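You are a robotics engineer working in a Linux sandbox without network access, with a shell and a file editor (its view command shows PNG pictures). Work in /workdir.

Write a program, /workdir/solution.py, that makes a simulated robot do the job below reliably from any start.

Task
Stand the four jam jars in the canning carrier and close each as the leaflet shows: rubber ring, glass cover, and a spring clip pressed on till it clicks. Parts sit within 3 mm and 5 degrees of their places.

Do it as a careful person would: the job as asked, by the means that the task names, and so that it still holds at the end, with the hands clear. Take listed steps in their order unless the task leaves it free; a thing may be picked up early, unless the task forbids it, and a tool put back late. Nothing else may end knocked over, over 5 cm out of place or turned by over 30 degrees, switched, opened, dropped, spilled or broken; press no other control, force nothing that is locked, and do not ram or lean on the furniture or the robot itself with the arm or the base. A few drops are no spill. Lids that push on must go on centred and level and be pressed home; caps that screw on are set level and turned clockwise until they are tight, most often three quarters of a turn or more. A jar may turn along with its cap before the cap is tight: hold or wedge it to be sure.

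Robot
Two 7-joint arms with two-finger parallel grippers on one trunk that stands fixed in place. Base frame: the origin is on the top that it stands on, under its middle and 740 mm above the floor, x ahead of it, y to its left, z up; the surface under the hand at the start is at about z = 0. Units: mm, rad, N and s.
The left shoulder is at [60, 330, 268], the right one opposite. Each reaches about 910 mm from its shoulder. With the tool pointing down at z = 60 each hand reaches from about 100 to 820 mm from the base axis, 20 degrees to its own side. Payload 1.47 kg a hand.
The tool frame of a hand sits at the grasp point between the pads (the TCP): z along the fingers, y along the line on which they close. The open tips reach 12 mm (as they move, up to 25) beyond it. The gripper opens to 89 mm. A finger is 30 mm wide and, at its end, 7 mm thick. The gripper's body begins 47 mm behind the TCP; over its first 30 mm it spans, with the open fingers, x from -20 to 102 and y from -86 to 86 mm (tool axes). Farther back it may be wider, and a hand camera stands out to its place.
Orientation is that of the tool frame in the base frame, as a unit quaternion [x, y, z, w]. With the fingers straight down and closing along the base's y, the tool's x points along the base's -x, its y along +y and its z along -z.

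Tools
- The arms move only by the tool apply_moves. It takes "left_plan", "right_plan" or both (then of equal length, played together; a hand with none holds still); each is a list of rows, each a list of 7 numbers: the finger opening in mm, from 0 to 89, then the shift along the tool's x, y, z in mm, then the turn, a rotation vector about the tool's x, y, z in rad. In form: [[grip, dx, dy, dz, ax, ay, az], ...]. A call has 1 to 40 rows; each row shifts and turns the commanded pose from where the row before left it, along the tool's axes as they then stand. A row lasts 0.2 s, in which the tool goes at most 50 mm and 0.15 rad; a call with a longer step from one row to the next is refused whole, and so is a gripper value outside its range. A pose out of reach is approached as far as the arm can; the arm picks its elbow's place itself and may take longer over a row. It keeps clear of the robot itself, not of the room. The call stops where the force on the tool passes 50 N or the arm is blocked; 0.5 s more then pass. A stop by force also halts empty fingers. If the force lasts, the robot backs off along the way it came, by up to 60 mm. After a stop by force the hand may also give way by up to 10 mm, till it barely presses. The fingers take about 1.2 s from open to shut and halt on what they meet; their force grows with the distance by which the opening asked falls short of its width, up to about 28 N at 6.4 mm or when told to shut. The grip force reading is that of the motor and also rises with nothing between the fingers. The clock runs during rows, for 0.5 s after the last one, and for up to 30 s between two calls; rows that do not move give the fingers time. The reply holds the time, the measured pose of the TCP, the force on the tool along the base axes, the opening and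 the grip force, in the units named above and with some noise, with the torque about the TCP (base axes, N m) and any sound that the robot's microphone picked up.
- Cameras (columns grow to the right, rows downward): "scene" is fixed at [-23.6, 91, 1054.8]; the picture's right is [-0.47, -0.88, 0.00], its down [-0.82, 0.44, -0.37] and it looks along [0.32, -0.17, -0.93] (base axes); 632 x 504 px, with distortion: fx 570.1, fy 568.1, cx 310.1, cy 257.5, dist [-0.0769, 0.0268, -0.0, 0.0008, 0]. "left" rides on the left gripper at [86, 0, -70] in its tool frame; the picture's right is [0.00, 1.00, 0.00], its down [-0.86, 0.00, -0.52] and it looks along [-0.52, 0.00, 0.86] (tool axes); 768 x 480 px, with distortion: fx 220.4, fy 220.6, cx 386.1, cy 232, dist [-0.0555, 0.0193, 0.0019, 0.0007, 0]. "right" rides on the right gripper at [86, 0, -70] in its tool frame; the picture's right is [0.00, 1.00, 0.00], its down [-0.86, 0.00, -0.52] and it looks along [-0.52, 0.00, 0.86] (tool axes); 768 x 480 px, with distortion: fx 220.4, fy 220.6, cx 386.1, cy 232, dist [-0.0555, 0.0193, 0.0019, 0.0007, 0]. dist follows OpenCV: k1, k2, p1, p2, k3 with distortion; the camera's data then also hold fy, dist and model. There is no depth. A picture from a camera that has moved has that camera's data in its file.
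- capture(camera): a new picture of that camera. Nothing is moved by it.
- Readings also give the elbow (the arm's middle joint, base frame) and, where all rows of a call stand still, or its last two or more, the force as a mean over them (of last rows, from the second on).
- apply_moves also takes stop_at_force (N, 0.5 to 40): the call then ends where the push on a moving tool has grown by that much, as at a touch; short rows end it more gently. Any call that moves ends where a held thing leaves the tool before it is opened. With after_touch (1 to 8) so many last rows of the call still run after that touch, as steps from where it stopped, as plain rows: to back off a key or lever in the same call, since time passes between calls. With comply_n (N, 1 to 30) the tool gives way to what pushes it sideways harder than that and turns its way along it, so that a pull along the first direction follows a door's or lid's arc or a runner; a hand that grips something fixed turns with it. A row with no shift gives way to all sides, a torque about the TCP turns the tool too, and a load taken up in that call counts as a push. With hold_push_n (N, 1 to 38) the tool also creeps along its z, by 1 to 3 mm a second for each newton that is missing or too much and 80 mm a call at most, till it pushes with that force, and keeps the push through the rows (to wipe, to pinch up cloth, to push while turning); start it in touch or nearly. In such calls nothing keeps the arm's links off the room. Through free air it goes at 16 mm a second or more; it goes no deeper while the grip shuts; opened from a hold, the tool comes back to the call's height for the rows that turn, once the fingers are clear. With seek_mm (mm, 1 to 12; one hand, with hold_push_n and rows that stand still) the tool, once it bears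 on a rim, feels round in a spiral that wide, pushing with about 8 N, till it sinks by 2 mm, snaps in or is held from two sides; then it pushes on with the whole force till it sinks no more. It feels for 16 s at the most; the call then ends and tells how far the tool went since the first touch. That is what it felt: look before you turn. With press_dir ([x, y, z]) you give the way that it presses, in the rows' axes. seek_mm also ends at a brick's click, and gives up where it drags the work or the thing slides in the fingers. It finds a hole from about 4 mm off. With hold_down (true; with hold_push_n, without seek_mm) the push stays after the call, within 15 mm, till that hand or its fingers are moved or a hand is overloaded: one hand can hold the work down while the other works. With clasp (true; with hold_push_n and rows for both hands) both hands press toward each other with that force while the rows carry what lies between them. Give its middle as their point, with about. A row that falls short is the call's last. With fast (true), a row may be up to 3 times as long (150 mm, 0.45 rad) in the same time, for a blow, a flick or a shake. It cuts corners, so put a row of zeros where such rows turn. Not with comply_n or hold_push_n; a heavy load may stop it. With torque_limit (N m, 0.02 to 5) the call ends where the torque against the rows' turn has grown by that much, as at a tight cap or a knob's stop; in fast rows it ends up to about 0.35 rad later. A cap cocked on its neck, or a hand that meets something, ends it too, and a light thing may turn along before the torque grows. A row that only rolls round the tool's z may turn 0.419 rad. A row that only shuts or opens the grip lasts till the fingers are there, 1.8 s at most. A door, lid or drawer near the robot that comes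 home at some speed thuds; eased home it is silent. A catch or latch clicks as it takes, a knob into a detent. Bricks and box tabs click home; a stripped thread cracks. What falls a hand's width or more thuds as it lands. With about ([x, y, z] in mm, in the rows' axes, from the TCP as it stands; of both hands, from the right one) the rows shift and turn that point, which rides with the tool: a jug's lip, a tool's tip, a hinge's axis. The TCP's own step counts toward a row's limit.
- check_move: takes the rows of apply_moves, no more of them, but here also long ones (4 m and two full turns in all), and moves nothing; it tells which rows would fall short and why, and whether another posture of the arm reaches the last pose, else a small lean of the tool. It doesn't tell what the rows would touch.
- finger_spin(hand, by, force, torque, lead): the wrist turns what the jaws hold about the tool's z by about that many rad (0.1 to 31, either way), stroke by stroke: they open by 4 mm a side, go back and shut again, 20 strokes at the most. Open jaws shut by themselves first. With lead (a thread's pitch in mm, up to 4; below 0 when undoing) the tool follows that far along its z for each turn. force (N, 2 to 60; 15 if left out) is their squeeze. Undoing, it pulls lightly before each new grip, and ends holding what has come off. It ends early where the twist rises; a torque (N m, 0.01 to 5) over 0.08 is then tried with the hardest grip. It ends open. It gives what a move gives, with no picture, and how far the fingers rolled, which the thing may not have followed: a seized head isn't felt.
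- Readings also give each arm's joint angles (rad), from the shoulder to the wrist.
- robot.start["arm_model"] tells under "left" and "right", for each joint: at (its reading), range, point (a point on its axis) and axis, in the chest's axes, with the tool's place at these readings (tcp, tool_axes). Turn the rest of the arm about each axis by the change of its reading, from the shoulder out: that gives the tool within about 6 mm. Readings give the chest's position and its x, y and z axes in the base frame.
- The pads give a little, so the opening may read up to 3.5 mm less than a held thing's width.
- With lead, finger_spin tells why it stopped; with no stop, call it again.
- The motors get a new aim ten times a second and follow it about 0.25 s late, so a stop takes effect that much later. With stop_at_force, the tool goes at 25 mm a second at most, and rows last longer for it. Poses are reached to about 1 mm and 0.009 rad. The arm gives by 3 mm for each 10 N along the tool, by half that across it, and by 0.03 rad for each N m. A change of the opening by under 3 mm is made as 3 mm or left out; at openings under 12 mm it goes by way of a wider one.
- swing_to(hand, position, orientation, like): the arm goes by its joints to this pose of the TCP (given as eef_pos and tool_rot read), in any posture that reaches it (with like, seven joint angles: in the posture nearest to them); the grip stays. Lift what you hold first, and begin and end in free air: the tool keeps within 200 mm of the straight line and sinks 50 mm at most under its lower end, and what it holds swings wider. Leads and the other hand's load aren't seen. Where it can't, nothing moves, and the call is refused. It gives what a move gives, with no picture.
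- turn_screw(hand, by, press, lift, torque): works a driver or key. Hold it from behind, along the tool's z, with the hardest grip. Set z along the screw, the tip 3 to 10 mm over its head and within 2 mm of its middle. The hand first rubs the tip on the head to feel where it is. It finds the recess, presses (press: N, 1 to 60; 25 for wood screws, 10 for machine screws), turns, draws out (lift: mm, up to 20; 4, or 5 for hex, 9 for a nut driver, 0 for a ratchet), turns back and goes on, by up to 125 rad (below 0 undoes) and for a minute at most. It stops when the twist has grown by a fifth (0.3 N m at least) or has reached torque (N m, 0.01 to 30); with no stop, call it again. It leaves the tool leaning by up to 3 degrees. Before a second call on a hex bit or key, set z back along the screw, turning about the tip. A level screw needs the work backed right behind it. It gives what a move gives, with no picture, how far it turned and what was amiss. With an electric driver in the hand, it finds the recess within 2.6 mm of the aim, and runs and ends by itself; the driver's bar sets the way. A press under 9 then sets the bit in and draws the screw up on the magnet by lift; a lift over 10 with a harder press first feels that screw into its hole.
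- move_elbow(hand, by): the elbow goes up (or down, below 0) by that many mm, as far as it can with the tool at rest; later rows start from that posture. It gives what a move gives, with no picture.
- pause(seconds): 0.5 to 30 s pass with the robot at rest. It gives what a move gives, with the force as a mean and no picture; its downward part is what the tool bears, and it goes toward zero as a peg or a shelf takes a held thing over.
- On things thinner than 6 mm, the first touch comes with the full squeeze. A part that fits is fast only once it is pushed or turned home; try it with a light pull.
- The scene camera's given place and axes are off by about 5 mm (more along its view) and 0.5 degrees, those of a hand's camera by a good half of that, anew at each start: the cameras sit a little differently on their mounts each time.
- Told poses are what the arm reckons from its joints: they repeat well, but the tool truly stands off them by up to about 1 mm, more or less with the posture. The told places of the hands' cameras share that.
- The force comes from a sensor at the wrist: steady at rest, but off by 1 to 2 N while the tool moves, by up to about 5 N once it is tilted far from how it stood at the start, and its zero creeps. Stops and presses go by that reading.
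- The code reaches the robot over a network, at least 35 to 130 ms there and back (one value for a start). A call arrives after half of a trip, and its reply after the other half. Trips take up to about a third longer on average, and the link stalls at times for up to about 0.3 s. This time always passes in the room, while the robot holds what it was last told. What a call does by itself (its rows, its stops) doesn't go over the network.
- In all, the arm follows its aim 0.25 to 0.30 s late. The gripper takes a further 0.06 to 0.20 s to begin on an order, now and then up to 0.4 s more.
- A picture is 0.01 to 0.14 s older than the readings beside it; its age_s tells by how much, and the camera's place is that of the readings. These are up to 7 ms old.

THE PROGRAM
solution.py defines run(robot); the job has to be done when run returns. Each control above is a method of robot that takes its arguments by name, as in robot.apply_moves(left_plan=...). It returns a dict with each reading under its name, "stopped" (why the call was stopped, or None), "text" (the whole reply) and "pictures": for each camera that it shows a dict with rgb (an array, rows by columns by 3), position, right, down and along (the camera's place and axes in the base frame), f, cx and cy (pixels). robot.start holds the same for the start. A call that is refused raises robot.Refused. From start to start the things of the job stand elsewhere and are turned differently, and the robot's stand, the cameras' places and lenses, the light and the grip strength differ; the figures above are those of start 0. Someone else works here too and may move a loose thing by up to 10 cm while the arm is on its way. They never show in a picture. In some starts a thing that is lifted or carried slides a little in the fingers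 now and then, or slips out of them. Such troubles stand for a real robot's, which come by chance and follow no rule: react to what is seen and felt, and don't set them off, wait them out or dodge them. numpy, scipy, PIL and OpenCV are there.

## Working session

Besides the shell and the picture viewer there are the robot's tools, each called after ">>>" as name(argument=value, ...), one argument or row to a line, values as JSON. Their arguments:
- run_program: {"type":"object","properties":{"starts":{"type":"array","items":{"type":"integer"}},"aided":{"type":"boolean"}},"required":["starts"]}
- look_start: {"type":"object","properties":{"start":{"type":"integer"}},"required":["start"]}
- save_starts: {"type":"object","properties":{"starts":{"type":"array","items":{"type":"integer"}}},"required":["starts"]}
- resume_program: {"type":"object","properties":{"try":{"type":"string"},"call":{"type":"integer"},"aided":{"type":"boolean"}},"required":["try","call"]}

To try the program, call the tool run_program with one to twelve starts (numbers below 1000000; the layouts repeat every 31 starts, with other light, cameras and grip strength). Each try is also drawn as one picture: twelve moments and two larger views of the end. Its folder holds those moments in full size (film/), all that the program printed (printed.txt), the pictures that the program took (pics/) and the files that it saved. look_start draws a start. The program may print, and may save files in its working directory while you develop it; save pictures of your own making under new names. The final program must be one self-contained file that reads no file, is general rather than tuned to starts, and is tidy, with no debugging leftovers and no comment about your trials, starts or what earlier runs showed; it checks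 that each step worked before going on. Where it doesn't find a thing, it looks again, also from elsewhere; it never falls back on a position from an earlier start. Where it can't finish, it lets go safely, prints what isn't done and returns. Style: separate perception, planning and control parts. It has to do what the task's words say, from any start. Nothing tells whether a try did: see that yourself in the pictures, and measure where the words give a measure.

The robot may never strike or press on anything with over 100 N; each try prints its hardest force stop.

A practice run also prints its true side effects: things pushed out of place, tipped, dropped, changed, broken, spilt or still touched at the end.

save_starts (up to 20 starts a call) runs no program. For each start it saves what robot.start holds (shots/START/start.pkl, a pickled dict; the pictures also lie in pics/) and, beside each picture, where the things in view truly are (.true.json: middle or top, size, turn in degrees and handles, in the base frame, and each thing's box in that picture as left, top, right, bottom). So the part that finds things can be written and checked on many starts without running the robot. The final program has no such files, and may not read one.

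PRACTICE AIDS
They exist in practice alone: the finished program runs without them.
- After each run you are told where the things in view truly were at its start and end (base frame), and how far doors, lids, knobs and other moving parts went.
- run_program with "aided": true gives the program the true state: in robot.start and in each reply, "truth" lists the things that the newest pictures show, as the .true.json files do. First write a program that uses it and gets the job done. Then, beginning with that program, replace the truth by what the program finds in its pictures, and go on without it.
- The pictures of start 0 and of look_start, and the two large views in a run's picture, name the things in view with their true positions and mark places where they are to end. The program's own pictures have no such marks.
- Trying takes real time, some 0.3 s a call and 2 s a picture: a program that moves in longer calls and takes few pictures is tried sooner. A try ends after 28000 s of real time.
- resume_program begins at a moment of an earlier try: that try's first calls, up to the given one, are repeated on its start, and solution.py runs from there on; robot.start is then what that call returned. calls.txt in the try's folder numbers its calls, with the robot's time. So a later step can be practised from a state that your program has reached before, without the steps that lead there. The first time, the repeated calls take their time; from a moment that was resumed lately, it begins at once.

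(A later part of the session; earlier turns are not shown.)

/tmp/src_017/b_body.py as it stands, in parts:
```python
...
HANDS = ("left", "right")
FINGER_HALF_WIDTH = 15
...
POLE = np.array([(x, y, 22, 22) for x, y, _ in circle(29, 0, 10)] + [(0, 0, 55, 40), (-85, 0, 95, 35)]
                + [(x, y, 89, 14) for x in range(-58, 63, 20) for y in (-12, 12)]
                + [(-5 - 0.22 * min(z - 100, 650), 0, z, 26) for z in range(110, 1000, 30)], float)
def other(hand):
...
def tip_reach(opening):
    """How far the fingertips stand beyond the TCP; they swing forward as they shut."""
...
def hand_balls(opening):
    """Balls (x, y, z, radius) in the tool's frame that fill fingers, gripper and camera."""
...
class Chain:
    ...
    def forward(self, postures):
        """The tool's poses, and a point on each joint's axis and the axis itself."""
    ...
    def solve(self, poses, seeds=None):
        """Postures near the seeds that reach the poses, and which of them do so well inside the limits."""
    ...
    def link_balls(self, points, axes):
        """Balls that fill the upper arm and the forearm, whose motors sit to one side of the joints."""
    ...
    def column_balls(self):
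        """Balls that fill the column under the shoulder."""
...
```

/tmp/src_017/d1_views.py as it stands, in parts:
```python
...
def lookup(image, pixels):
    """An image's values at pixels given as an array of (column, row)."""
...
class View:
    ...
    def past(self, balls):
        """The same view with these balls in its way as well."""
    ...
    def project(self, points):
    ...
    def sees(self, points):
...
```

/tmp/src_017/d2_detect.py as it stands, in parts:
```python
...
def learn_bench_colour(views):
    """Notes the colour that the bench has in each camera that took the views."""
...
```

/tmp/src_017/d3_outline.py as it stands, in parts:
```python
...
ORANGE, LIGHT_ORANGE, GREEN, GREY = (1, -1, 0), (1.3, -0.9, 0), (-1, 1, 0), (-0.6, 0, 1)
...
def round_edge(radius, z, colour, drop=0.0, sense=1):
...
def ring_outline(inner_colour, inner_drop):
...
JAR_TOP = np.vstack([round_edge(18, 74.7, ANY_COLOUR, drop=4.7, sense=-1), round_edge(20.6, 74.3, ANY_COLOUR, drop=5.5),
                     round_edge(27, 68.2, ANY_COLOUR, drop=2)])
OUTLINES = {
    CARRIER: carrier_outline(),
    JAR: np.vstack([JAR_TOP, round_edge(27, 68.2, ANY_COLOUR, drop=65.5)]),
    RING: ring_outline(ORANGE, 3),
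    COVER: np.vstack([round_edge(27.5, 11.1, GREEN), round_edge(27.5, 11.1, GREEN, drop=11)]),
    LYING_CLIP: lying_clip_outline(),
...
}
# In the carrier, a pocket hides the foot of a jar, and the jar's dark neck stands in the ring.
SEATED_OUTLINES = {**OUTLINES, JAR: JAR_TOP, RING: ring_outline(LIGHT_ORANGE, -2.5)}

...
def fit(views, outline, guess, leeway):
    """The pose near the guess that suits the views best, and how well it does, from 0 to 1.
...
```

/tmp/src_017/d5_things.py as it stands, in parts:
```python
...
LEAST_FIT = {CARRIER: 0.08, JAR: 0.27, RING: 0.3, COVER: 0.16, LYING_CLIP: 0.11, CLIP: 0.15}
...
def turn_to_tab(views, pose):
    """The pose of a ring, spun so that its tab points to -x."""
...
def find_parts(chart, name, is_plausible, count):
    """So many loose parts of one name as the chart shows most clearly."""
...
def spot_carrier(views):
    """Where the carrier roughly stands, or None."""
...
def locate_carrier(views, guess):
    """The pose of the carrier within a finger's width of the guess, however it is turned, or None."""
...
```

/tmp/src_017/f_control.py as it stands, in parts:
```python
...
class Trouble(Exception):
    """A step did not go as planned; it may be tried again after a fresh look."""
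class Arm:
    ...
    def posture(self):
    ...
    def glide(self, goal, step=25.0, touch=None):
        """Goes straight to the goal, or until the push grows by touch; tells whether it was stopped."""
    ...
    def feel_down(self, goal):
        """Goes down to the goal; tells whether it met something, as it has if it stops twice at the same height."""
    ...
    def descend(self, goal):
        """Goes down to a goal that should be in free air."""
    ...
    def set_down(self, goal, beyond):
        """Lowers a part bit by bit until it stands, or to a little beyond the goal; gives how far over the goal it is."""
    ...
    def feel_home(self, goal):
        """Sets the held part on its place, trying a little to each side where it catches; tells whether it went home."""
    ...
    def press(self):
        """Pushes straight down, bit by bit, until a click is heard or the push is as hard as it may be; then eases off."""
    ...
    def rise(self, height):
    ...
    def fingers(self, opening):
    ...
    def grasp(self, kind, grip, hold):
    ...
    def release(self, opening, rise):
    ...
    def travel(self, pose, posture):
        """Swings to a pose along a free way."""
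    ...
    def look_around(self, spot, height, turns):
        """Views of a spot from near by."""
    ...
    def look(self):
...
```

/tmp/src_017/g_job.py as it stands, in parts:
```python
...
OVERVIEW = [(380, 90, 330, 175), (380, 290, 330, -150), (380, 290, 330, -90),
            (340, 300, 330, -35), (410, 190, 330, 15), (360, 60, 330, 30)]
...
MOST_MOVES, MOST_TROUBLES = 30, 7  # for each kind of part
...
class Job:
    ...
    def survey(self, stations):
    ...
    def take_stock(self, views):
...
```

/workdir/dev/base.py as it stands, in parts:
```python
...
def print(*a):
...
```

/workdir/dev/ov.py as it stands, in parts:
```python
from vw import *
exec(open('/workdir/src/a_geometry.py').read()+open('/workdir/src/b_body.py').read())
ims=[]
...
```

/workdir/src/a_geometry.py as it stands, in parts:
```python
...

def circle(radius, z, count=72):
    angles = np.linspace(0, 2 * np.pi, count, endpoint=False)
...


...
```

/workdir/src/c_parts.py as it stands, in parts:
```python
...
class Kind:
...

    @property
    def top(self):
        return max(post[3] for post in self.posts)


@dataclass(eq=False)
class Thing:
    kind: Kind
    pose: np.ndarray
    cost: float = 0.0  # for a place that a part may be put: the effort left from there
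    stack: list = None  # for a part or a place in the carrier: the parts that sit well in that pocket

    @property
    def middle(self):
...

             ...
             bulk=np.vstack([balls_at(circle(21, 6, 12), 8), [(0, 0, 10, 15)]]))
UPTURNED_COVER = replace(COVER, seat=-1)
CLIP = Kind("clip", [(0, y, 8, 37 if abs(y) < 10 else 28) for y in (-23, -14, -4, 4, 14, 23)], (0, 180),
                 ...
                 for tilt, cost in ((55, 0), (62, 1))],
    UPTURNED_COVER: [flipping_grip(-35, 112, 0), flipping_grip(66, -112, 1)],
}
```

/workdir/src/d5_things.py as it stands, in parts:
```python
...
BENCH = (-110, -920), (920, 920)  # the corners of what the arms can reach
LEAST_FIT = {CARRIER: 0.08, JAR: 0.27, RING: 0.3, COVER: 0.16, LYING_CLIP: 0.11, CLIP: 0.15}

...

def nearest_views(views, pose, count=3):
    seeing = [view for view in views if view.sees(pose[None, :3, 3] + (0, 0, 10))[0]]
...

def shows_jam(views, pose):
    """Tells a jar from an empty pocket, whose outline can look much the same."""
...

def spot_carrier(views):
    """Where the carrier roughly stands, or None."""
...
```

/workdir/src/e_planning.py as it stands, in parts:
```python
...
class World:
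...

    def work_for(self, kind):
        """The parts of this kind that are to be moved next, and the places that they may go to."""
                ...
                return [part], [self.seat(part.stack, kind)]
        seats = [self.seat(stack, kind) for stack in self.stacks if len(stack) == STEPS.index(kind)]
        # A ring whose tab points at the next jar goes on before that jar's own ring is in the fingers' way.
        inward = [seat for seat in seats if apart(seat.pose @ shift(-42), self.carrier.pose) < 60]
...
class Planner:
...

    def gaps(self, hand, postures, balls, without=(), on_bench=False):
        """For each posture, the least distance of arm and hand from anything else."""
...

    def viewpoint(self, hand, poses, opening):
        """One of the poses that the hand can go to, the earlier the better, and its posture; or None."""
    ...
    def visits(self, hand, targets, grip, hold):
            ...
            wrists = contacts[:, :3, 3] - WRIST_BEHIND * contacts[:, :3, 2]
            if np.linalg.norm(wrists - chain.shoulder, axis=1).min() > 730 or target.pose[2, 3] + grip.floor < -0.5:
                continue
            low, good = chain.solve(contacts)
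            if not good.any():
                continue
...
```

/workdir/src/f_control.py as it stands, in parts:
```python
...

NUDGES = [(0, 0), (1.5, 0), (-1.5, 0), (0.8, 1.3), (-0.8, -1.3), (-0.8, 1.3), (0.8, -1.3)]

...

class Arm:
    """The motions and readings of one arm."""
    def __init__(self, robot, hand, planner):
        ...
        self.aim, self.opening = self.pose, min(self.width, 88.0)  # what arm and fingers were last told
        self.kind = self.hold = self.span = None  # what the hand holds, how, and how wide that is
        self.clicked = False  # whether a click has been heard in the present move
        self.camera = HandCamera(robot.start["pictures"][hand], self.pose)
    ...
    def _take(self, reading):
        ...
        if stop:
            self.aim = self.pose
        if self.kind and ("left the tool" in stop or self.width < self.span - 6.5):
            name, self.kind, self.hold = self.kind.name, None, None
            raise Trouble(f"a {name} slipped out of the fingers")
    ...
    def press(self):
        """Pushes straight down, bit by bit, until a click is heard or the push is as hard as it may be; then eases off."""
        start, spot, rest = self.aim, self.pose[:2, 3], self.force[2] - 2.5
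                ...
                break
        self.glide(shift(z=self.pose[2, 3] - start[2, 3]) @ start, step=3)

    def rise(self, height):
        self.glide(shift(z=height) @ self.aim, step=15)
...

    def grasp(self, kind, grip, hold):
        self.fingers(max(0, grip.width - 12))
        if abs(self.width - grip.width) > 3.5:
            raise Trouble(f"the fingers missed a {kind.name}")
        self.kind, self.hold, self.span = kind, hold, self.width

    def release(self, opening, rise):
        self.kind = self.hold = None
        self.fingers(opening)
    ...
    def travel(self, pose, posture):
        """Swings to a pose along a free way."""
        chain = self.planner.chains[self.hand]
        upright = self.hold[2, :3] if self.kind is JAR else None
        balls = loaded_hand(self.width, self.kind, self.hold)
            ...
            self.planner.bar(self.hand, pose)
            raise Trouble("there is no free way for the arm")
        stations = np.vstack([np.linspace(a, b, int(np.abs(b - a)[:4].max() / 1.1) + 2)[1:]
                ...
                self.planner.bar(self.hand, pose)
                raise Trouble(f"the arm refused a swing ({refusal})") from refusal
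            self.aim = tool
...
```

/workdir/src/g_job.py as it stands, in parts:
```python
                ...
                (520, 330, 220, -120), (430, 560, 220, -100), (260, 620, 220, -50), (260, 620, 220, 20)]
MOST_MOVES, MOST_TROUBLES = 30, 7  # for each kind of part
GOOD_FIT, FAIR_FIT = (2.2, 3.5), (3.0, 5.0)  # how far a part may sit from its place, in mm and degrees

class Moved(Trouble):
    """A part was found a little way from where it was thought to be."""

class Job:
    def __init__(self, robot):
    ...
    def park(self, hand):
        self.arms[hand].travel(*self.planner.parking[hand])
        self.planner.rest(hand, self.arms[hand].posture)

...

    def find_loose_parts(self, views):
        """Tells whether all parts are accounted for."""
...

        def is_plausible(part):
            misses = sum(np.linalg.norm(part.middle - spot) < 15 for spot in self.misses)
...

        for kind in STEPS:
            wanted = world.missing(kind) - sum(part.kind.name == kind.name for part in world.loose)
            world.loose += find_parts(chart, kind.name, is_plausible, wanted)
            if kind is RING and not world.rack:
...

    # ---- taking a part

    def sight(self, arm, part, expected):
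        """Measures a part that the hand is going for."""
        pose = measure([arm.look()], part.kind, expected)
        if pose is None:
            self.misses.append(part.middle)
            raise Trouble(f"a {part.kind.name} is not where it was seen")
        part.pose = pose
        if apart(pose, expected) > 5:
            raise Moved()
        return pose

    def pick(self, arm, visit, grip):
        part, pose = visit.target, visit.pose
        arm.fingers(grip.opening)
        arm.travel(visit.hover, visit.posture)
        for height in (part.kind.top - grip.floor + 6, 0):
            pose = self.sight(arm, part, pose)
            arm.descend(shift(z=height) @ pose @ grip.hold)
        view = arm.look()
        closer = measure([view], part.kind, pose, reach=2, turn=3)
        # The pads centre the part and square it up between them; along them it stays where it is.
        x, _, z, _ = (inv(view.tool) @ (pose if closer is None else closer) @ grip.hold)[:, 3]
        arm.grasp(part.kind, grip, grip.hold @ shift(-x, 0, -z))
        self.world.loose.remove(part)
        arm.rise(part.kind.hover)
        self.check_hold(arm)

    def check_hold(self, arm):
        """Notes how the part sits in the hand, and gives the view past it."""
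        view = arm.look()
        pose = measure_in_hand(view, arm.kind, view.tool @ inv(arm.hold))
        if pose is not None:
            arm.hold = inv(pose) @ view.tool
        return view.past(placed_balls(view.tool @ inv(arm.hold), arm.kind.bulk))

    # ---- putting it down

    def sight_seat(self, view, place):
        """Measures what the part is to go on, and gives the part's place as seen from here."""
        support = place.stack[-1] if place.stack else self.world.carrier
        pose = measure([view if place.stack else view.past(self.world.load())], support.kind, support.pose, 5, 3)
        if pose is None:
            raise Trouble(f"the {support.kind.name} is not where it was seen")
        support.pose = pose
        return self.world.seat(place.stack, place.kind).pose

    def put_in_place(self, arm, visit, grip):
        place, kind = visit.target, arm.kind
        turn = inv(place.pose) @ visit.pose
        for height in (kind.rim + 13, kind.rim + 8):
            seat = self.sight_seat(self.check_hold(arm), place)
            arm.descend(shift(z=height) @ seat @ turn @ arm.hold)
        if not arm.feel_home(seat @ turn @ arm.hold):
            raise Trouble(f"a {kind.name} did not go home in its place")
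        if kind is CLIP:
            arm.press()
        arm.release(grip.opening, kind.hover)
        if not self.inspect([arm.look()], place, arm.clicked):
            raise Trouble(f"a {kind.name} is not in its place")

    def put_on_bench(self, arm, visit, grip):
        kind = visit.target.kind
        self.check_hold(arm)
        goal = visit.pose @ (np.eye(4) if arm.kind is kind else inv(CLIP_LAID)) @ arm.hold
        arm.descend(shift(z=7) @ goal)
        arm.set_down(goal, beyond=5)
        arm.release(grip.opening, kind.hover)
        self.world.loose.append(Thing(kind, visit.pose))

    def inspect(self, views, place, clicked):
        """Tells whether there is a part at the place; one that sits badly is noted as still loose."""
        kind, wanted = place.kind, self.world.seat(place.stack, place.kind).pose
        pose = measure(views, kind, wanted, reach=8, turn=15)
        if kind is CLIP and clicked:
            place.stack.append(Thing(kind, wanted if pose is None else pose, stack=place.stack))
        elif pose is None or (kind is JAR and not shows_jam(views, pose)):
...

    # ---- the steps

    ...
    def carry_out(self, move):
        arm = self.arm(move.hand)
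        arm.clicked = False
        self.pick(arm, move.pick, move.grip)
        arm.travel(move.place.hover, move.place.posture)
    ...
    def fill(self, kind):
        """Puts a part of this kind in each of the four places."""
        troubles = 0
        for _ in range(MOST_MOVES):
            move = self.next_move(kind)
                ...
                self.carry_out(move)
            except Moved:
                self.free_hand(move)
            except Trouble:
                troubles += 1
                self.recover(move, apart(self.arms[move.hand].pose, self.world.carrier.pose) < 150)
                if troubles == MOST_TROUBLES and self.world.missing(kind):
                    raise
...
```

```bash
cd /workdir; cat > /tmp/sub.py <<'EOF'
def sub(f,a,b,n=1):
    f=f if f.startswith(('/','dev','src')) else 'src/'+f
    s=open(f).read(); assert s.count(a)>=1,(f,a); open(f,'w').write(s.replace(a,b) if n==0 else s.replace(a,b,n))
def between(f,a,b,new):
    f=f if f.startswith(('/','dev','src')) else 'src/'+f
    s=open(f).read(); i=s.index(a); j=len(s) if b is None else s.index(b,i); open(f,'w').write(s[:i]+new+s[j:])
EOF
cp /tmp/sub.py dev/sub.py; python3 - <<'EOF'
exec(open('dev/sub.py').read())
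sub('c_parts.py','flipping_grip(66, -112, 1)','flipping_grip(70, -112, 1)')
between('e_planning.py','    def gaps(self, hand, postures','    def viewpoint','''    def leeway(self, hand, postures):
        """For each posture, how much nearer to its own column the arm would let itself come."""
        chain = self.chains[hand]
        tool, points, axes = chain.forward(postures)
        return np.minimum(ball_gaps(placed_balls(tool, hand_balls(55)), chain.column_balls()) - 8,
                          ball_gaps(chain.link_balls(points, axes)[:, 7:], chain.column_balls()) - 17)

    def gaps(self, hand, postures, balls, without=(), on_bench=False):
        """For each posture, the least distance of arm and hand from anything else."""
        chain = self.chains[hand]
        tool, points, axes = chain.forward(postures)
        own, links = placed_balls(tool, balls), chain.link_balls(points, axes)
        body = np.concatenate([own, links], 1)
        over_bench = own[..., 2] - own[..., 3] + np.where(on_bench & (balls[:, 3] < 10), TRANSIT_MARGIN, 0)
        return np.min([self.world.gaps(body, without), over_bench.min(1), self.leeway(hand, postures),
                       ball_gaps(body, np.vstack([POLE, self.resting[other(hand)]])) - 5,
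                       ball_gaps(own, chain.column_balls()), ball_gaps(own, links[:, :4])], 0)

    def bar(self, hand, pose):
        """Rules out a pose that the arm has turned down, and makes those near it a poor choice."""
        self.barred.append((hand, pose))

    def effort(self, hand, poses, postures, gaps):
        effort = (np.abs(postures) @ [0, 0, 1.5, 0, 0.5, 0, 0.3] + 4 * np.maximum(0, 1 - postures[:, 3])
                  + 3 * np.maximum(0, np.abs(postures[:, 6]) - 2.6) + np.maximum(0, 25 - gaps) / 8
                  + np.maximum(0, 32 - self.leeway(hand, postures)) / 3)
        for pose in (pose for barred_hand, pose in self.barred if barred_hand == hand):
            unlike = np.abs(poses - pose)
            near, turned = unlike[:, :3, 3].max(1) < 25, unlike[:, :3, :3].max((1, 2))
            effort[near] += np.where(turned < 0.1, np.inf, 12 * np.maximum(0, 0.6 - turned))[near]
        return effort

''')
EOF
cat > dev/simplan.py <<'EOF'
"offline planning of whole jobs on the true layouts"
exec(open('/workdir/dev/env.py').read())
from truth import truth
def setup(i):
    s=pickle.load(open(f'/workdir/shots/{i}/start.pkl','rb'))
    T=[from_truth(t) for t in truth(i)]; w=World(); p=Planner(s,w)
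    w.rack=[Thing(RACK,t.pose@shift(z=-15)) for t in T if t.kind is RING]; w.carrier=[t for t in T if t.kind is CARRIER][0]; w.loose=[t for t in T if t.kind is not CARRIER]
    w.room=HullRoom(T); w.on_bench+=[t.middle for t in T]
    for h in HANDS: p.rest(h,p.parking[h][1])
    return s,w,p
if __name__=='__main__':
  for i in map(int,sys.argv[1:]):
    s,w,p=setup(i); t0=time.process_time(); out=[]
    cur={h:p.parking[h][1] for h in HANDS}
    for lev,kind in enumerate(STEPS):
        if kind is RING: p.choose_tab_turn()
        for it in range(14):
            if not w.missing(kind): break
            things,seats=w.work_for(kind); m=p.next_move(things,seats)
            if m is None:
                out.append(f'{kind.name}:FAIL'+str([t.pose[:2,3].round().tolist() for t in things])); w.loose=[t for t in w.loose if t not in things]
                [st.append(w.seat(st,kind)) for st in w.stacks if len(st)==lev]; break
            h=p.working=m.hand; o=other(h)
            r0=p.route(o,cur[o],p.parking[o][1],hand_balls(60)); cur[o]=p.parking[o][1]
            r1=p.route(h,cur[h],m.pick.posture,hand_balls(m.grip.opening)); w.loose.remove(m.pick.target)
            r2=p.route(h,m.pick.posture,m.place.posture,loaded_hand(m.grip.width,m.pick.target.kind,m.grip.hold),m.grip.hold[2,:3] if kind is JAR else None); cur[h]=m.place.posture
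            st=m.place.target.stack; (w.loose if st is None else st).append(Thing(m.place.target.kind,m.place.pose,stack=st))
            tilt=round(180-lean(m.grip.hold)); lee=min(p.leeway(h,np.array([v.posture,p.chains[h].solve((shift(z=-v.target.kind.hover)@v.hover)[None],v.posture[None])[0][0]])).min() for v in (m.pick,m.place))
            if lee<32 or any(r is None for r in (r0,r1,r2)) or m.cost>16 or (st is None and tilt<50):
                out.append(kind.name[:2]+h[0].upper()+(str(tilt) if tilt else '')+('>' if st is None else '')+('w%d'%m.grip.width if m.grip.width<11 else '')+''.join('!' if r is None else '' for r in (r0,r1,r2))+('(lee%d)'%lee if lee<32 else '')+('c%d'%m.cost if m.cost>16 else ''))
    print(i,' '.join(out),round(time.process_time()-t0),flush=True)
EOF
(OMP_NUM_THREADS=1 python3 dev/simplan.py $(seq 0 2 30) > /tmp/sp0.txt 2>&1 & OMP_NUM_THREADS=1 python3 dev/simplan.py $(seq 1 2 29) > /tmp/sp1.txt 2>&1; wait); sort -n /tmp/sp0.txt /tmp/sp1.txt | cut -c1-260
```

```text
Still running in the background as job /tmp/bash_jobs.1000/bf67ccf9ab78 (pid 6082).
```

```bash
cd /workdir; cat dev/bench.py dev/seated.py; sort -n /tmp/sp0.txt /tmp/sp1.txt | cut -c1-260
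```

```text
"loads the logged fits with their views"
exec(open('/workdir/dev/env.py').read())
def centre(kind,pose): return carry(pose,[{JAR:(0,0,37.5),RING:(-4,0,1.5),COVER:(0,0,6),LYING_CLIP:(-18.5,0,7),CLIP:(0,0,18.5),CARRIER:(0,0,32.5)}[kind]])[0]
def held(pat,K):
    "sequences of in-hand views with the hold measured before the grasp"
    for a in runs(pat):
        r=Run(a); N=pickle.load(open(f'/workdir/runs/{a}/notes.pkl','rb')); seq=[]; prev=None
        for n in N+[None]:
            if n and n['what']=='hand' and n['kind']==K:
                v=r.view(r.R[n['rec']]); v.truth=n['truth']
                if not seq: hold=inv(n['guess'])@v.tool; pre=r.view(r.R[prev['rec']]); pre.fit=prev['pose']
                seq.append(v)
            elif n is None or (n['what']=='see ' and seq and n['rec']!=r.R.index(seq[-1].rec)):
                if seq and seq[0].truth and not seq[0].truth['tilt']>90: yield a,hold,pre,seq[:3]
                seq=[]
            if n and n['what']=='see ': prev=n
def six(d): return np.r_[d[:3,3],Rotation.from_matrix(d[:3,:3]).as_rotvec(degrees=True)]
exec(open('/workdir/dev/bench.py').read())
def seated(pat,K,step=1):
    "views of a part in its place, with the fitted pose and the truth"
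    for a in runs(pat):
        r=Run(a); N=pickle.load(open(f'/workdir/runs/{a}/notes.pkl','rb')); learn_bench_colour(r.views('survey')[:12]); k=globals()[K]
        for i,n in list(enumerate(N))[::step]:
            t=n['truth']
            if n['what']=='see ' and n['kind']==K and n['nv']==1 and abs(n['guess'][2,3]-k.seat)<1 and t and abs(t['foot_top_z'][0]-k.seat)<1.5 and np.linalg.norm(centre(k,n['guess'])-t['centre'])<6:
                v=r.view(r.R[n['rec']]); h=[m for m in N[max(0,i-3):i] if m['rec']==n['rec'] and m['what']=='hand']
                if h: v=v.past(placed_balls(h[0]['pose'],globals()[h[0]['kind']].bulk))
                v.n=n; v.run=a; v.held=h[0]['kind'] if h else None; yield v
0 riR8w10(lee13) clR> clR> clL15>w10 clip:FAIL[] 66
1 coL15(lee23) clR55>(lee28) clL> clR> clip:FAIL[] 48
2 jaL15(lee14) clR> clR> clip:FAIL[] 65
3 jaL15(lee27) clR55>(lee6) clip:FAIL[] 20
4 jaL45! coL(lee28) clR> clR15>(lee26) clip:FAIL[] 47
5 clL15> clip:FAIL[] 28
6 riR32w10(lee15) coL! clR> clip:FAIL[] 31
7 coL(lee31) coL30!(lee28) clL> clR> clL(lee18) clip:FAIL[] 54
8 jaR30! clR> clL(lee14) clR> clL(lee14) clip:FAIL[] 49
9 coR(lee20) clR> clR(lee27) clR> clip:FAIL[] 47
10 jaL30!(lee23) clR> clR> clR15>w10(lee22) clip:FAIL[] 74
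11 riR8w10(lee24) coR(lee27) clR> clip:FAIL[[181.0, -312.0]] 33
12 riR8w10(lee12) riR8w10(lee26) cover:FAIL[] clR> clR30>w10 clR(lee22) 46
13 jaL45(lee19) jar:FAIL[] coL(lee25) clL> clR> clL(lee19) clR> clL(lee19) 72
14 jaR(lee31) riR8w10(lee26) riR8w10(lee29) coR(lee30) clR30>(lee14) clip:FAIL[] 27
15 jaR! coL15(lee11) clR> clip:FAIL[] 37
16 jaL15! ring:FAIL[[795.0, -58.0], [795.0, 25.0]] clL> clip:FAIL[] 32
17 riR20w10(lee16) clL> clR> clR30>w10 clip:FAIL[] 68
18 riR8w10(lee26) clL> clR> clR> clip:FAIL[] 70
19 jaR! riR8w10(lee26) clR15>(lee14) clip:FAIL[] 24
20 jaR15!(lee26) riR20w10(lee10) coR(lee27) clR> clR> clip:FAIL[] 49
21 clR> clL(lee15) clR> clip:FAIL[] 46
22 riR20w10(lee29) riR32w10(lee30) coR(lee31) clR> clR15>(lee18) clip:FAIL[] 39
23 jaL(lee13) jaL15(lee23) jaL30(lee18) riL20w10(lee31) riL8w10(lee21) riL32w10(lee2)c18 coL(lee25) clL> clR> clip:FAIL[] 62
25 riR8w10(lee11) clR> clR15>(lee22) clip:FAIL[] 42
```

```bash
cd /workdir; cat > dev/t_sign.py <<'EOF'
exec(open('/workdir/dev/bench.py').read())
# colours over the pockets, by what truly stands there
out={}
SP={RING:(circle(24.3,2,24),(1,-1,0)),COVER:(np.vstack([circle(6,12,8),circle(13,12,16)]),(-1,1,0)),CLIP:(np.array([(x,y,27.3 if abs(y)>9 else 37) for x in(-3,0,3) for y in (-18,-15,-3,0,3,15,18)],float),(1,-2,1))}
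for a in runs(sys.argv[1]):
    r=Run(a); learn_bench_colour(r.views('survey')[:12])
    for rec in r.R[12::2]:
        T=rec['truth'] or []; C=[t for t in T if 'carrier' in t['name']]
        if not C or len(T)>=16 and 0: continue
        car=from_truth(C[0]).pose; v=None
        for P in POCKETS:
            p=car@shift(*P)
            tool=r.tool(rec['state'],rec['cam'])
            if np.linalg.norm(tool[:2,3]-p[:2,3])>150 or not 130<tool[2,3]<340: continue
            near=[t for t in T if np.hypot(*(np.array(t['centre'][:2])-p[:2,3]))<30 and 'carrier' not in t['name']]
            if any(t['foot_top_z'][0]>77 or ('jar' in t['name'] and t['foot_top_z'][0]>7) or ('seal' in t['name'] and abs(t['foot_top_z'][0]-73)>1.5)or ('clip' in t['name'] and t['foot_top_z'][0]>66) for t in near): continue
            lev=max([1+[k in t['name'] for k in('jar','seal','cover','clip')].index(True) for t in near],default=0)
            if not lev or not any('seal' not in t['name'] for t in near): continue
            v=v or r.view(rec)
            p=shift(*[t for t in near if 'seal' not in t['name']][0]['centre'][:2])@spin(heading(car)+90)
            for k,(spots,col) in SP.items():
                if lev-STEPS.index(k) not in (0,1): continue
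                pts=carry(p@shift(z=k.seat),spots); s=v.sees(pts)
                if s.mean()<0.8: continue
                c=(lookup(v.log,v.project(pts[s]))-v.camera.bench_colour)@col
                out.setdefault((k.name,lev-STEPS.index(k),a),[]).append(np.percentile(c,[25,50,75]))
for k in sorted(out): D=np.array(out[k]); print(k[0],k[1],k[2][-7:],len(D),*[np.percentile(D[:,j],[2,20,50,80,98]) for j in range(3)])
EOF
python3 dev/t_sign.py '017*'; sort -n /tmp/sp0.txt /tmp/sp1.txt | tail -7 | cut -c1-260
```

```text
clip 0 _start0 24 [-0.26 -0.24 -0.22 -0.19  0.11] [-0.25 -0.22 -0.14 -0.08  0.11] [-0.23 -0.2  -0.08 -0.05  0.12]
clip 0 _start2 7 [-0.3  -0.29 -0.28 -0.26 -0.26] [-0.27 -0.27 -0.26 -0.25 -0.24] [-0.26 -0.26 -0.22 -0.19 -0.17]
clip 0 start32 41 [-0.29 -0.28 -0.26 -0.2  -0.05] [-0.28 -0.26 -0.25 -0.11 -0.01] [-0.27 -0.23 -0.11 -0.05  0.02]
clip 0 start34 88 [-0.28 -0.27 -0.22 -0.17 -0.1 ] [-0.27 -0.26 -0.14 -0.09 -0.04] [-0.26 -0.23 -0.05 -0.02 -0.  ]
clip 0 start36 19 [-0.28 -0.27 -0.25 -0.09  0.12] [-0.26 -0.26 -0.21 -0.02  0.13] [-0.25 -0.24 -0.17  0.03  0.13]
clip 0 start38 39 [-0.27 -0.25 -0.24  0.11  0.12] [-0.26 -0.25 -0.23  0.12  0.13] [-0.24 -0.22 -0.17  0.13  0.14]
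clip 1 _start0 19 [0.09 0.1  0.11 0.12 0.12] [0.11 0.11 0.12 0.13 0.13] [0.11 0.12 0.13 0.14 0.14]
clip 1 start36 12 [0.11 0.11 0.12 0.13 0.14] [0.12 0.12 0.13 0.15 0.16] [0.12 0.12 0.14 0.16 0.17]
clip 1 start38 5 [0.1  0.11 0.12 0.12 0.13] [0.12 0.12 0.12 0.13 0.14] [0.12 0.12 0.13 0.14 0.15]
cover 0 _start0 6 [-0.62 -0.55 -0.42 -0.34 -0.3 ] [-0.38 -0.38 -0.31 -0.27 -0.24] [-0.34 -0.32 -0.26 -0.22 -0.18]
cover 0 _start2 16 [-0.57 -0.33 -0.16  0.06  0.08] [-0.37 -0.19 -0.04  0.07  0.09] [-0.27 -0.08 -0.    0.08  0.1 ]
cover 0 start32 7 [-0.43 -0.4  -0.17 -0.01  0.03] [-0.15 -0.09 -0.05  0.03  0.04] [-0.1  -0.02 -0.01  0.05  0.07]
cover 0 start34 15 [-0.31 -0.15 -0.05  0.04  0.05] [-0.11 -0.07 -0.01  0.05  0.05] [-0.08 -0.06  0.02  0.06  0.07]
cover 0 start36 11 [-0.48 -0.45 -0.02  0.    0.02] [-0.4  -0.1   0.01  0.02  0.04] [-0.34 -0.07  0.02  0.04  0.05]
cover 0 start38 11 [-0.64 -0.51 -0.44 -0.08 -0.01] [-0.49 -0.46 -0.4  -0.05  0.02] [-0.42 -0.39 -0.35 -0.01  0.03]
cover 1 _start0 24 [0.14 0.29 0.33 0.37 0.39] [0.18 0.34 0.37 0.39 0.4 ] [0.27 0.39 0.4  0.4  0.41]
cover 1 _start2 8 [0.32 0.36 0.41 0.42 0.42] [0.4  0.41 0.42 0.43 0.43] [0.41 0.42 0.43 0.44 0.44]
cover 1 start32 41 [0.24 0.3  0.32 0.4  0.42] [0.28 0.36 0.4  0.41 0.43] [0.34 0.4  0.41 0.43 0.44]
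cover 1 start34 91 [0.25 0.27 0.29 0.33 0.4 ] [0.29 0.31 0.35 0.4  0.42] [0.35 0.37 0.39 0.41 0.43]
cover 1 start36 20 [0.15 0.24 0.36 0.4  0.41] [0.16 0.29 0.4  0.41 0.41] [0.25 0.41 0.41 0.42 0.42]
cover 1 start38 39 [0.15 0.18 0.35 0.4  0.41] [0.16 0.24 0.39 0.41 0.42] [0.27 0.4  0.41 0.42 0.43]
ring 0 _start0 21 [-0.19 -0.18 -0.11 -0.08  0.01] [-0.15 -0.12 -0.05  0.    0.04] [-0.11 -0.01  0.19  0.37  0.51]
ring 0 _start2 20 [-0.2  -0.18 -0.13 -0.06 -0.01] [-0.16 -0.12 -0.04  0.    0.07] [-0.1   0.03  0.2   0.27  0.33]
ring 0 start32 12 [-0.19 -0.18 -0.14 -0.12 -0.07] [-0.15 -0.13 -0.09 -0.04 -0.03] [-0.06 -0.04 -0.02  0.03  0.18]
ring 0 start34 38 [-0.19 -0.16 -0.12 -0.04  0.  ] [-0.14 -0.1  -0.03  0.01  0.06] [-0.11  0.    0.08  0.17  0.27]
ring 0 start36 37 [-0.19 -0.15 -0.09 -0.02 -0.  ] [-0.15 -0.11 -0.02  0.    0.05] [-0.12  0.01  0.15  0.25  0.32]
ring 0 start38 14 [-0.19 -0.18 -0.13 -0.03 -0.02] [-0.16 -0.15 -0.06 -0.02  0.  ] [-0.15 -0.04  0.01  0.09  0.16]
ring 1 _start0 6 [0.56 0.6  0.64 0.66 0.68] [0.58 0.62 0.66 0.7  0.71] [0.63 0.67 0.69 0.72 0.73]
ring 1 _start2 16 [0.39 0.46 0.54 0.61 0.63] [0.42 0.48 0.58 0.64 0.66] [0.48 0.52 0.61 0.67 0.73]
ring 1 start32 8 [0.12 0.49 0.51 0.55 0.58] [0.54 0.55 0.58 0.59 0.62] [0.57 0.57 0.6  0.65 0.67]
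ring 1 start34 15 [0.49 0.53 0.56 0.57 0.59] [0.54 0.56 0.57 0.58 0.61] [0.56 0.57 0.58 0.6  0.62]
ring 1 start36 11 [0.45 0.47 0.59 0.62 0.64] [0.48 0.5  0.61 0.63 0.66] [0.51 0.53 0.63 0.65 0.68]
ring 1 start38 11 [0.56 0.57 0.64 0.69 0.7 ] [0.58 0.61 0.67 0.72 0.72] [0.6  0.63 0.69 0.73 0.74]
20 jaR15!(lee26) riR20w10(lee10) coR(lee27) clR> clR> clip:FAIL[] 49
21 clR> clL(lee15) clR> clip:FAIL[] 46
22 riR20w10(lee29) riR32w10(lee30) coR(lee31) clR> clR15>(lee18) clip:FAIL[] 39
23 jaL(lee13) jaL15(lee23) jaL30(lee18) riL20w10(lee31) riL8w10(lee21) riL32w10(lee2)c18 coL(lee25) clL> clR> clip:FAIL[] 62
24 clR> clip:FAIL[] 34
25 riR8w10(lee11) clR> clR15>(lee22) clip:FAIL[] 42
27 coL(lee29) clR> clR> clip:FAIL[] 56
```

```bash
cd /workdir; python3 - <<'EOF'
exec(open('dev/sub.py').read())
# ---- perception
sub('d3_outline.py','''# In the carrier, a pocket hides the foot of a jar, and the jar's dark neck stands in the ring.
SEATED_OUTLINES = {**OUTLINES, JAR: JAR_TOP, RING: ring_outline(LIGHT_ORANGE, -2.5)}''','''OUTLINES[UPTURNED_COVER] = OUTLINES[COVER]
# In the carrier, a pocket hides the foot of a jar, the jar's dark neck stands in the ring, and the ring shows through the cover.
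SEATED_OUTLINES = {**OUTLINES, JAR: JAR_TOP, RING: ring_outline(LIGHT_ORANGE, -2.5),
                   COVER: round_edge(27.2, 11.1, (-0.6, 1.2, -0.3))}''')
between('d5_things.py','LEAST_FIT = ','def nearest_views','''LEAST_FIT = {CARRIER: 0.08, JAR: 0.27, RING: 0.3, COVER: 0.16, UPTURNED_COVER: 0.16, LYING_CLIP: 0.11, CLIP: 0.15}
# What tells a part in its place from what lies under it: spots on it, a colour, a percentile and its least value.
SIGNS = {
    JAR: (np.vstack([circle(6, 70, 8), circle(13, 70, 16)]), (1, -2, 1), 75, 0.33),
    RING: (circle(24.3, 2, 24), ORANGE, 50, 0.3),
    COVER: (np.vstack([circle(6, 12, 8), circle(13, 12, 16)]), GREEN, 75, 0.18),
    CLIP: (np.array([(x, y, 27.3 if abs(y) > 9 else 37) for x in (-3, 0, 3) for y in (-18, -15, -3, 0, 3, 15, 18)]),
           (1, -2, 1), 25, 0.03),
}


def outline_at(kind, pose):
    return (SEATED_OUTLINES if pose[2, 3] > kind.seat - 1 > 0 else OUTLINES)[kind]


def measure(views, kind, guess, reach=12, turn=20):
    """The pose of a part that stands near the guess, or None."""
    pose, score = fit(views, outline_at(kind, guess), guess, (reach, reach, 0, 0, 0, turn * (kind.turns != ANY_TURN)))
    return pose if score > LEAST_FIT[kind] else None


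def measure_astray(views, kind, guess):
    """Like measure, for a part that may also lie on something or lean; only a clearly better fit is a sign of that."""
    outline, turn = outline_at(kind, guess), 20 * (kind.turns != ANY_TURN)
    best, best_score = fit(views, outline, guess, (15, 15, 0, 0, 0, turn))
    raised, _ = fit(views, outline, shift(z=3) @ best, (10, 10, 14, 0, 0, turn / 2))
    for tip in (0, 18):
        pose, score = fit(views, outline, raised, (3, 3, 3, tip, tip, turn / 4))
        if score > 1.15 * best_score and pose[2, 3] > -1.5:
            best, best_score = pose, score
    return best if best_score > LEAST_FIT[kind] else None


''')
between('d5_things.py','def shows_jam','def spot_carrier','''def find_in_place(views, place):
    """The pose of a part that is at a place in the carrier or near it, or None."""
    guess = turn_to_tab(views, place.pose) if place.kind is RING else place.pose
    pose = measure(views, place.kind, guess)
    if pose is None:
        return None
    spots, colour, percentile, least = SIGNS[place.kind]
    spots = carry(pose, spots)
    colours = [lookup(view.log, view.project(spots))[view.sees(spots)] - view.camera.bench_colour for view in views]
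    return pose if np.percentile(np.vstack(colours + [np.zeros(3)]) @ colour, percentile) > least else None


''')
# ---- parts
sub('c_parts.py','UPTURNED_COVER = replace(COVER, seat=-1)','UPTURNED_COVER = replace(COVER, seat=0)')
sub('c_parts.py','''    stack: list = None  # for a part or a place in the carrier: the parts that sit well in that pocket
''','''    stack: list = None  # for a part or a place in the carrier: the parts that sit well in that pocket
    examined: bool = False  # whether it has been looked at from several sides where it now is
''')
between('c_parts.py','    @property\n    def floor','\n\nPOCKETS','''    @property
    def corners(self):
        """The outer corners of the fingertips in the tool's frame."""
        return [(x, y, tip_reach(self.width)) for x in (-FINGER_HALF_WIDTH, FINGER_HALF_WIDTH)
                for y in (-self.opening / 2 - 5, self.opening / 2 + 5)]

    @property
    def floor(self):
        """The height of the fingers' lowest corner in the part's frame."""
        return carry(self.hold, self.corners)[:, 2].min()
''')
# ---- planning
sub('e_planning.py','''            if np.linalg.norm(wrists - chain.shoulder, axis=1).min() > 730 or target.pose[2, 3] + grip.floor < -0.5:
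                continue
            low, good = chain.solve(contacts)
''','''            near = ((np.linalg.norm(wrists - chain.shoulder, axis=1) < 730)
                    & (carry(contacts, grip.corners)[..., 2].min(1) > -0.5))
            if not near.any():
                continue
            low, good = chain.solve(contacts)
            good &= near
''')
# ---- control
sub('f_control.py','NUDGES = [(0, 0), (1.5, 0), (-1.5, 0), (0.8, 1.3), (-0.8, -1.3), (-0.8, 1.3), (0.8, -1.3)]','NUDGES = [(0, 0), (-1.4, 0), (1.4, 0), (-0.7, 1.2), (-0.7, -1.2), (0.7, 1.2), (0.7, -1.2), (-2.8, 0), (2.8, 0)]')
sub('f_control.py','''class Arm:''','''class Replan(Trouble):
    """A move cannot be made as planned, but nothing on the bench has gone astray."""


class Arm:''')
sub('f_control.py','''            self.aim = self.pose
            raise Trouble("the arm fell short of its goal")''','''            self.aim = self.pose
            self.planner.bar(self.hand, self.station)
            raise Replan("the arm fell short of its goal")''')
sub('f_control.py','''        self.kind = self.hold = self.span = None  # what''','''        self.station = self.pose  # where the last swing was to go
        self.kind = self.hold = self.span = None  # what''')
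sub('f_control.py','''        chain = self.planner.chains[self.hand]
        upright''','''        chain, self.station = self.planner.chains[self.hand], pose
        upright''')
sub('f_control.py','raise Trouble("there is no free way for the arm")','raise Replan("there is no free way for the arm")')
sub('f_control.py','raise Trouble(f"the arm refused a swing','raise Replan(f"the arm refused a swing')
# ---- job
f='g_job.py'
sub(f,'MOST_MOVES, MOST_TROUBLES = 30, 7','MOST_MOVES, MOST_TROUBLES = 40, 8')
between(f,'class Moved','class Job','')
sub(f,'''        self.arms[hand].travel(*self.planner.parking[hand])
        self.planner.rest(hand, self.arms[hand].posture)''','''        arm = self.arms[hand]
        try:
            arm.travel(*self.planner.parking[hand])
        except Trouble:
            arm.rise(80)
            arm.travel(*self.planner.parking[hand])
        self.planner.rest(hand, arm.posture)''')
between(f,'        def is_plausible(part):','        for kind in STEPS:\n            wanted','')
sub(f,'find_parts(chart, kind.name, is_plausible, wanted)','''find_parts(chart, kind.name, lambda part: self.is_new(part) and self.planner.is_free(part), wanted)''')
sub(f,'''    def find_loose_parts(self, views):''','''    def is_new(self, part):
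        """Whether a part that seems to be there has not been gone for in vain twice before."""
        return sum(np.linalg.norm(part.middle - spot) < 15 for spot in self.misses) < 2

    def find_loose_parts(self, views):''')
between(f,'    # ---- taking a part','    def check_hold','''    # ---- taking a part

    def sight(self, arm, part, expected):
        """Measures a part that the hand is going for; one that is not where it was expected calls for a new plan."""
        pose = measure([arm.look()], part.kind, expected)
        if pose is not None and (part.examined or apart(pose, expected) < 4.5):
            return pose
        arm.rise(np.clip(140 - arm.aim[2, 3], 0, 80))
        views = [] if part.examined else arm.look_around(part.middle, part.pose[2, 3] + part.kind.top + 120, (70, 0, -70))
        pose = measure_astray(views, part.kind, part.pose)
        if pose is None:
            self.misses.append(part.middle)
            raise Trouble(f"a {part.kind.name} is not where it was seen")
        part.pose, part.examined = pose, True
        raise Replan(f"a {part.kind.name} is not quite where it was seen")

    def pick(self, arm, visit, grip):
        part, pose = visit.target, visit.pose
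        arm.fingers(grip.opening)
        arm.travel(visit.hover, visit.posture)
        for height in (part.kind.top - grip.floor + 6, 0):
            pose = self.sight(arm, part, pose)
            arm.descend(shift(z=height) @ pose @ grip.hold)
        view = arm.look()
        closer = measure([view], part.kind, pose, reach=2, turn=3)
        part.pose = pose if closer is None else closer
        # The pads centre the part and square it up between them; along them it stays where it is.
        x, _, z, _ = (inv(view.tool) @ part.pose @ grip.hold)[:, 3]
        if not arm.grasp(part.kind, grip, grip.hold @ shift(-x, 0, -z)):
            self.misses.append(part.middle)
            raise Trouble(f"the fingers missed a {part.kind.name}")
        self.world.loose.remove(part)
        arm.rise(part.kind.hover)
        self.check_hold(arm)

''')
between('f_control.py','    def grasp','    def release','''    def grasp(self, kind, grip, hold):
        """Shuts the fingers; tells whether they hold something as wide as the part."""
        self.fingers(max(0, grip.width - 12))
        if abs(self.width - grip.width) < 3.5:
            self.kind, self.hold, self.span = kind, hold, self.width
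        return self.kind is not None

''')
between(f,'    # ---- putting it down','    # ---- the steps','''    # ---- putting it down

    def sight_seat(self, views, place):
        """Measures what the part is to go on, and gives the part's place as seen from here."""
        support = place.stack[-1] if place.stack else self.world.carrier
        views = views if place.stack else [view.past(self.world.load()) for view in views]
        pose = measure(views, support.kind, support.pose, 5, 3)
        if pose is None:
            raise Trouble(f"the {support.kind.name} is not where it was seen")
        support.pose = pose
        return self.world.seat(place.stack, place.kind).pose

    def put_in_place(self, arm, visit, grip):
        place, kind, views = visit.target, arm.kind, []
        turn = inv(place.pose) @ visit.pose
        for height in (kind.rim + 13, kind.rim + 8):
            views.append(self.check_hold(arm))
            seat = self.sight_seat(views, place)
            arm.descend(shift(z=height) @ seat @ turn @ arm.hold)
        if not arm.feel_home(seat @ turn @ arm.hold):
            raise Trouble(f"a {kind.name} did not go home in its place")
        clicked = kind is CLIP and arm.press()
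        arm.release(grip.opening, kind.hover)
        if clicked:
            place.stack.append(Thing(kind, seat, stack=place.stack))
        else:
            self.inspect(arm, replace(place, pose=seat))

    def inspect(self, arm, place):
        """Measures a part that has been let go in its place; one that sits badly is noted as still loose."""
        kind, views = place.kind, [arm.look()]
        limits = GOOD_FIT if self.corrections < 4 else FAIR_FIT
        for turns in ((), (70, -70)):
            views += arm.look_around(place.middle, 190, turns)
            pose = measure(views, kind, place.pose, reach=8, turn=15)
            if pose is not None and kind is not CLIP and np.less(misfit(pose, place.pose), limits).all():
                place.stack.append(Thing(kind, pose, stack=place.stack))
                return
        if pose is None:
            raise Trouble(f"a {kind.name} is not in its place")
        self.world.loose.append(Thing(kind, pose, stack=place.stack))
        self.corrections += 1

    def put_on_bench(self, arm, visit, grip):
        kind = visit.target.kind
        self.check_hold(arm)
        goal = visit.pose @ grip.let_go @ arm.hold
        arm.descend(shift(z=7) @ goal)
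        arm.set_down(goal, grip.beyond)
        arm.release(grip.opening, kind.hover)
        pose = measure([arm.look()], kind, visit.pose)
        self.world.loose.append(Thing(kind, visit.pose if pose is None else pose))

    # ---- getting out of trouble

    def free_hand(self, move):
        """Gets the working hand clear, and puts what it holds back where it was taken from; tells whether it did that."""
        arm, part, put_back = self.arms[self.planner.working], move.pick.target, False
        try:
            if arm.kind:
                arm.rise(np.clip(move.pick.hover[2, 3] - arm.aim[2, 3], 0, part.kind.hover))
                arm.travel(move.pick.hover, move.pick.posture)
                self.check_hold(arm)
                arm.descend(shift(z=7) @ part.pose @ arm.hold)
                arm.set_down(part.pose @ arm.hold, move.grip.beyond)
                self.world.loose.append(part)
                put_back = True
        except Trouble:
            if arm.kind:
                arm.feel_down(shift(z=-arm.aim[2, 3]) @ arm.aim)
        arm.release(max(arm.opening, move.grip.opening), np.clip(150 - arm.aim[2, 3], 0, 110))
        return put_back

    def check_carrier(self, arm, overview):
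        """Measures the carrier anew, also if it has been moved."""
        for guess in (self.world.carrier.pose, spot_carrier(overview)):
            if guess is not None:
                guess = shift(*guess[:3, 3]) @ spin(heading(self.world.carrier.pose))
                views = arm.look_around(guess[:2, 3], 190, (70, -70))
                pose = locate_carrier([view.past(self.world.load()) for view in views], guess)
                if pose is not None:
                    self.world.move_carrier(pose)
                    return

    def search_carrier(self, arm, kind):
        """Looks whether a part has got to one of the open places; it is then taken up again and put there properly."""
        self.world.loose = [part for part in self.world.loose if part.stack is None]
        for place in self.world.open_places(kind):
            pose = find_in_place(arm.look_around(place.middle, 190, (-70, 70)), place)
            if pose is not None and self.is_new(place):
                self.world.loose.append(replace(place, pose=pose))

    def recover(self, move, kind):
        """Looks at everything anew; at the carrier too if the hand had got as far as that."""
        at_carrier = apart(self.arms[self.planner.working].pose, self.world.carrier.pose) < 150
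        put_back = self.free_hand(move)
        views = self.survey(OVERVIEW)
        if at_carrier:
            self.check_carrier(self.arm(move.hand), views)
            if not put_back:
                self.search_carrier(self.arm(move.hand), kind)
        self.take_stock(views)

''')
sub(f,'''        arm.clicked = False
''','')
sub(f,'''            except Moved:
                self.free_hand(move)
            except Trouble:
                troubles += 1
                self.recover(move, apart(self.arms[move.hand].pose, self.world.carrier.pose) < 150)
''','''            except Replan:
                self.free_hand(move)
            except Trouble:
                troubles += 1
                self.recover(move, kind)
''')
sub(f,'''        troubles = 0
''','''        troubles, self.misses = 0, []
''')
sub('a_geometry.py','''def circle(''','''def misfit(a, b):
    """How far two upright poses are apart, and by how much their headings differ."""
    return apart(a, b), abs(wrap(heading(a) - heading(b)))


def circle(''')
sub('e_planning.py','''    def work_for(self, kind):''','''    def open_places(self, kind):
        return [self.seat(stack, kind) for stack in self.stacks if len(stack) == STEPS.index(kind)]

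    def work_for(self, kind):''')
sub('e_planning.py','''        seats = [self.seat(stack, kind) for stack in self.stacks if len(stack) == STEPS.index(kind)]
        # A ring''','''        seats = self.open_places(kind)
        # A ring''')
sub('f_control.py','''        """Pushes straight down, bit by bit, until a click is heard or the push is as hard as it may be; then eases off."""''','''        """Pushes straight down, bit by bit, as hard as it may; then eases off, and tells whether a click was heard."""''')
sub('f_control.py','''        self.glide(shift(z=self.pose[2, 3] - start[2, 3]) @ start, step=3)
''','''        self.glide(shift(z=self.pose[2, 3] - start[2, 3]) @ start, step=3)
        return self.clicked
''')
sub('f_control.py','''            self.kind, self.hold, self.span = kind, hold, self.width
''','''            self.kind, self.hold, self.span, self.clicked = kind, hold, self.width, False
''')
sub('f_control.py','whether a click has been heard in the present move','whether a click has been heard since the part was taken')
EOF
./build.sh; sort -n /tmp/sp0.txt /tmp/sp1.txt | tail -5 | cut -c1-260; grep -c . /dev/null; grep -h -o "'heard.*\|heard.*\|snap.*" runs/017_start36/log.txt | sort | uniq -c | head; grep -h "snap\|click" runs/017_start*/log.txt | cut -c1-200 | head -5
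```

```text
24 clR> clip:FAIL[] 34
25 riR8w10(lee11) clR> clR15>(lee22) clip:FAIL[] 42
26 jaL(lee28) jaL30!(lee21) riL20w10(lee6) coL(lee20) clL> clL> clL(lee27) clip:FAIL[] 48
27 coL(lee29) clR> clR> clip:FAIL[] 56
29 clR> clR>(lee28) clip:FAIL[] 44
0
      4 snap
639 apply l [219.7, -127.1, 117.7] F [-4.5, 1.0, 11.0] w 20.4 27.7 t 734.5 1534   snap
717 apply l [188.1, -49.0, 116.2] F [-3.2, 2.5, 19.3] w 21.2 27.8 t 823.2 1754   snap
818 apply r [270.3, -19.3, 117.0] F [-3.5, 1.3, 15.7] w 20.8 27.6 t 947.9 2028   snap
700 apply l [244.9, -74.1, 118.5] F [-4.9, 6.2, 21.3] w 20.0 27.9 t 822.8 1667   snap
772 apply l [324.7, -104.8, 117.5] F [-3.6, 2.0, 13.8] w 20.9 26.5 t 905.4 1865   snap
```

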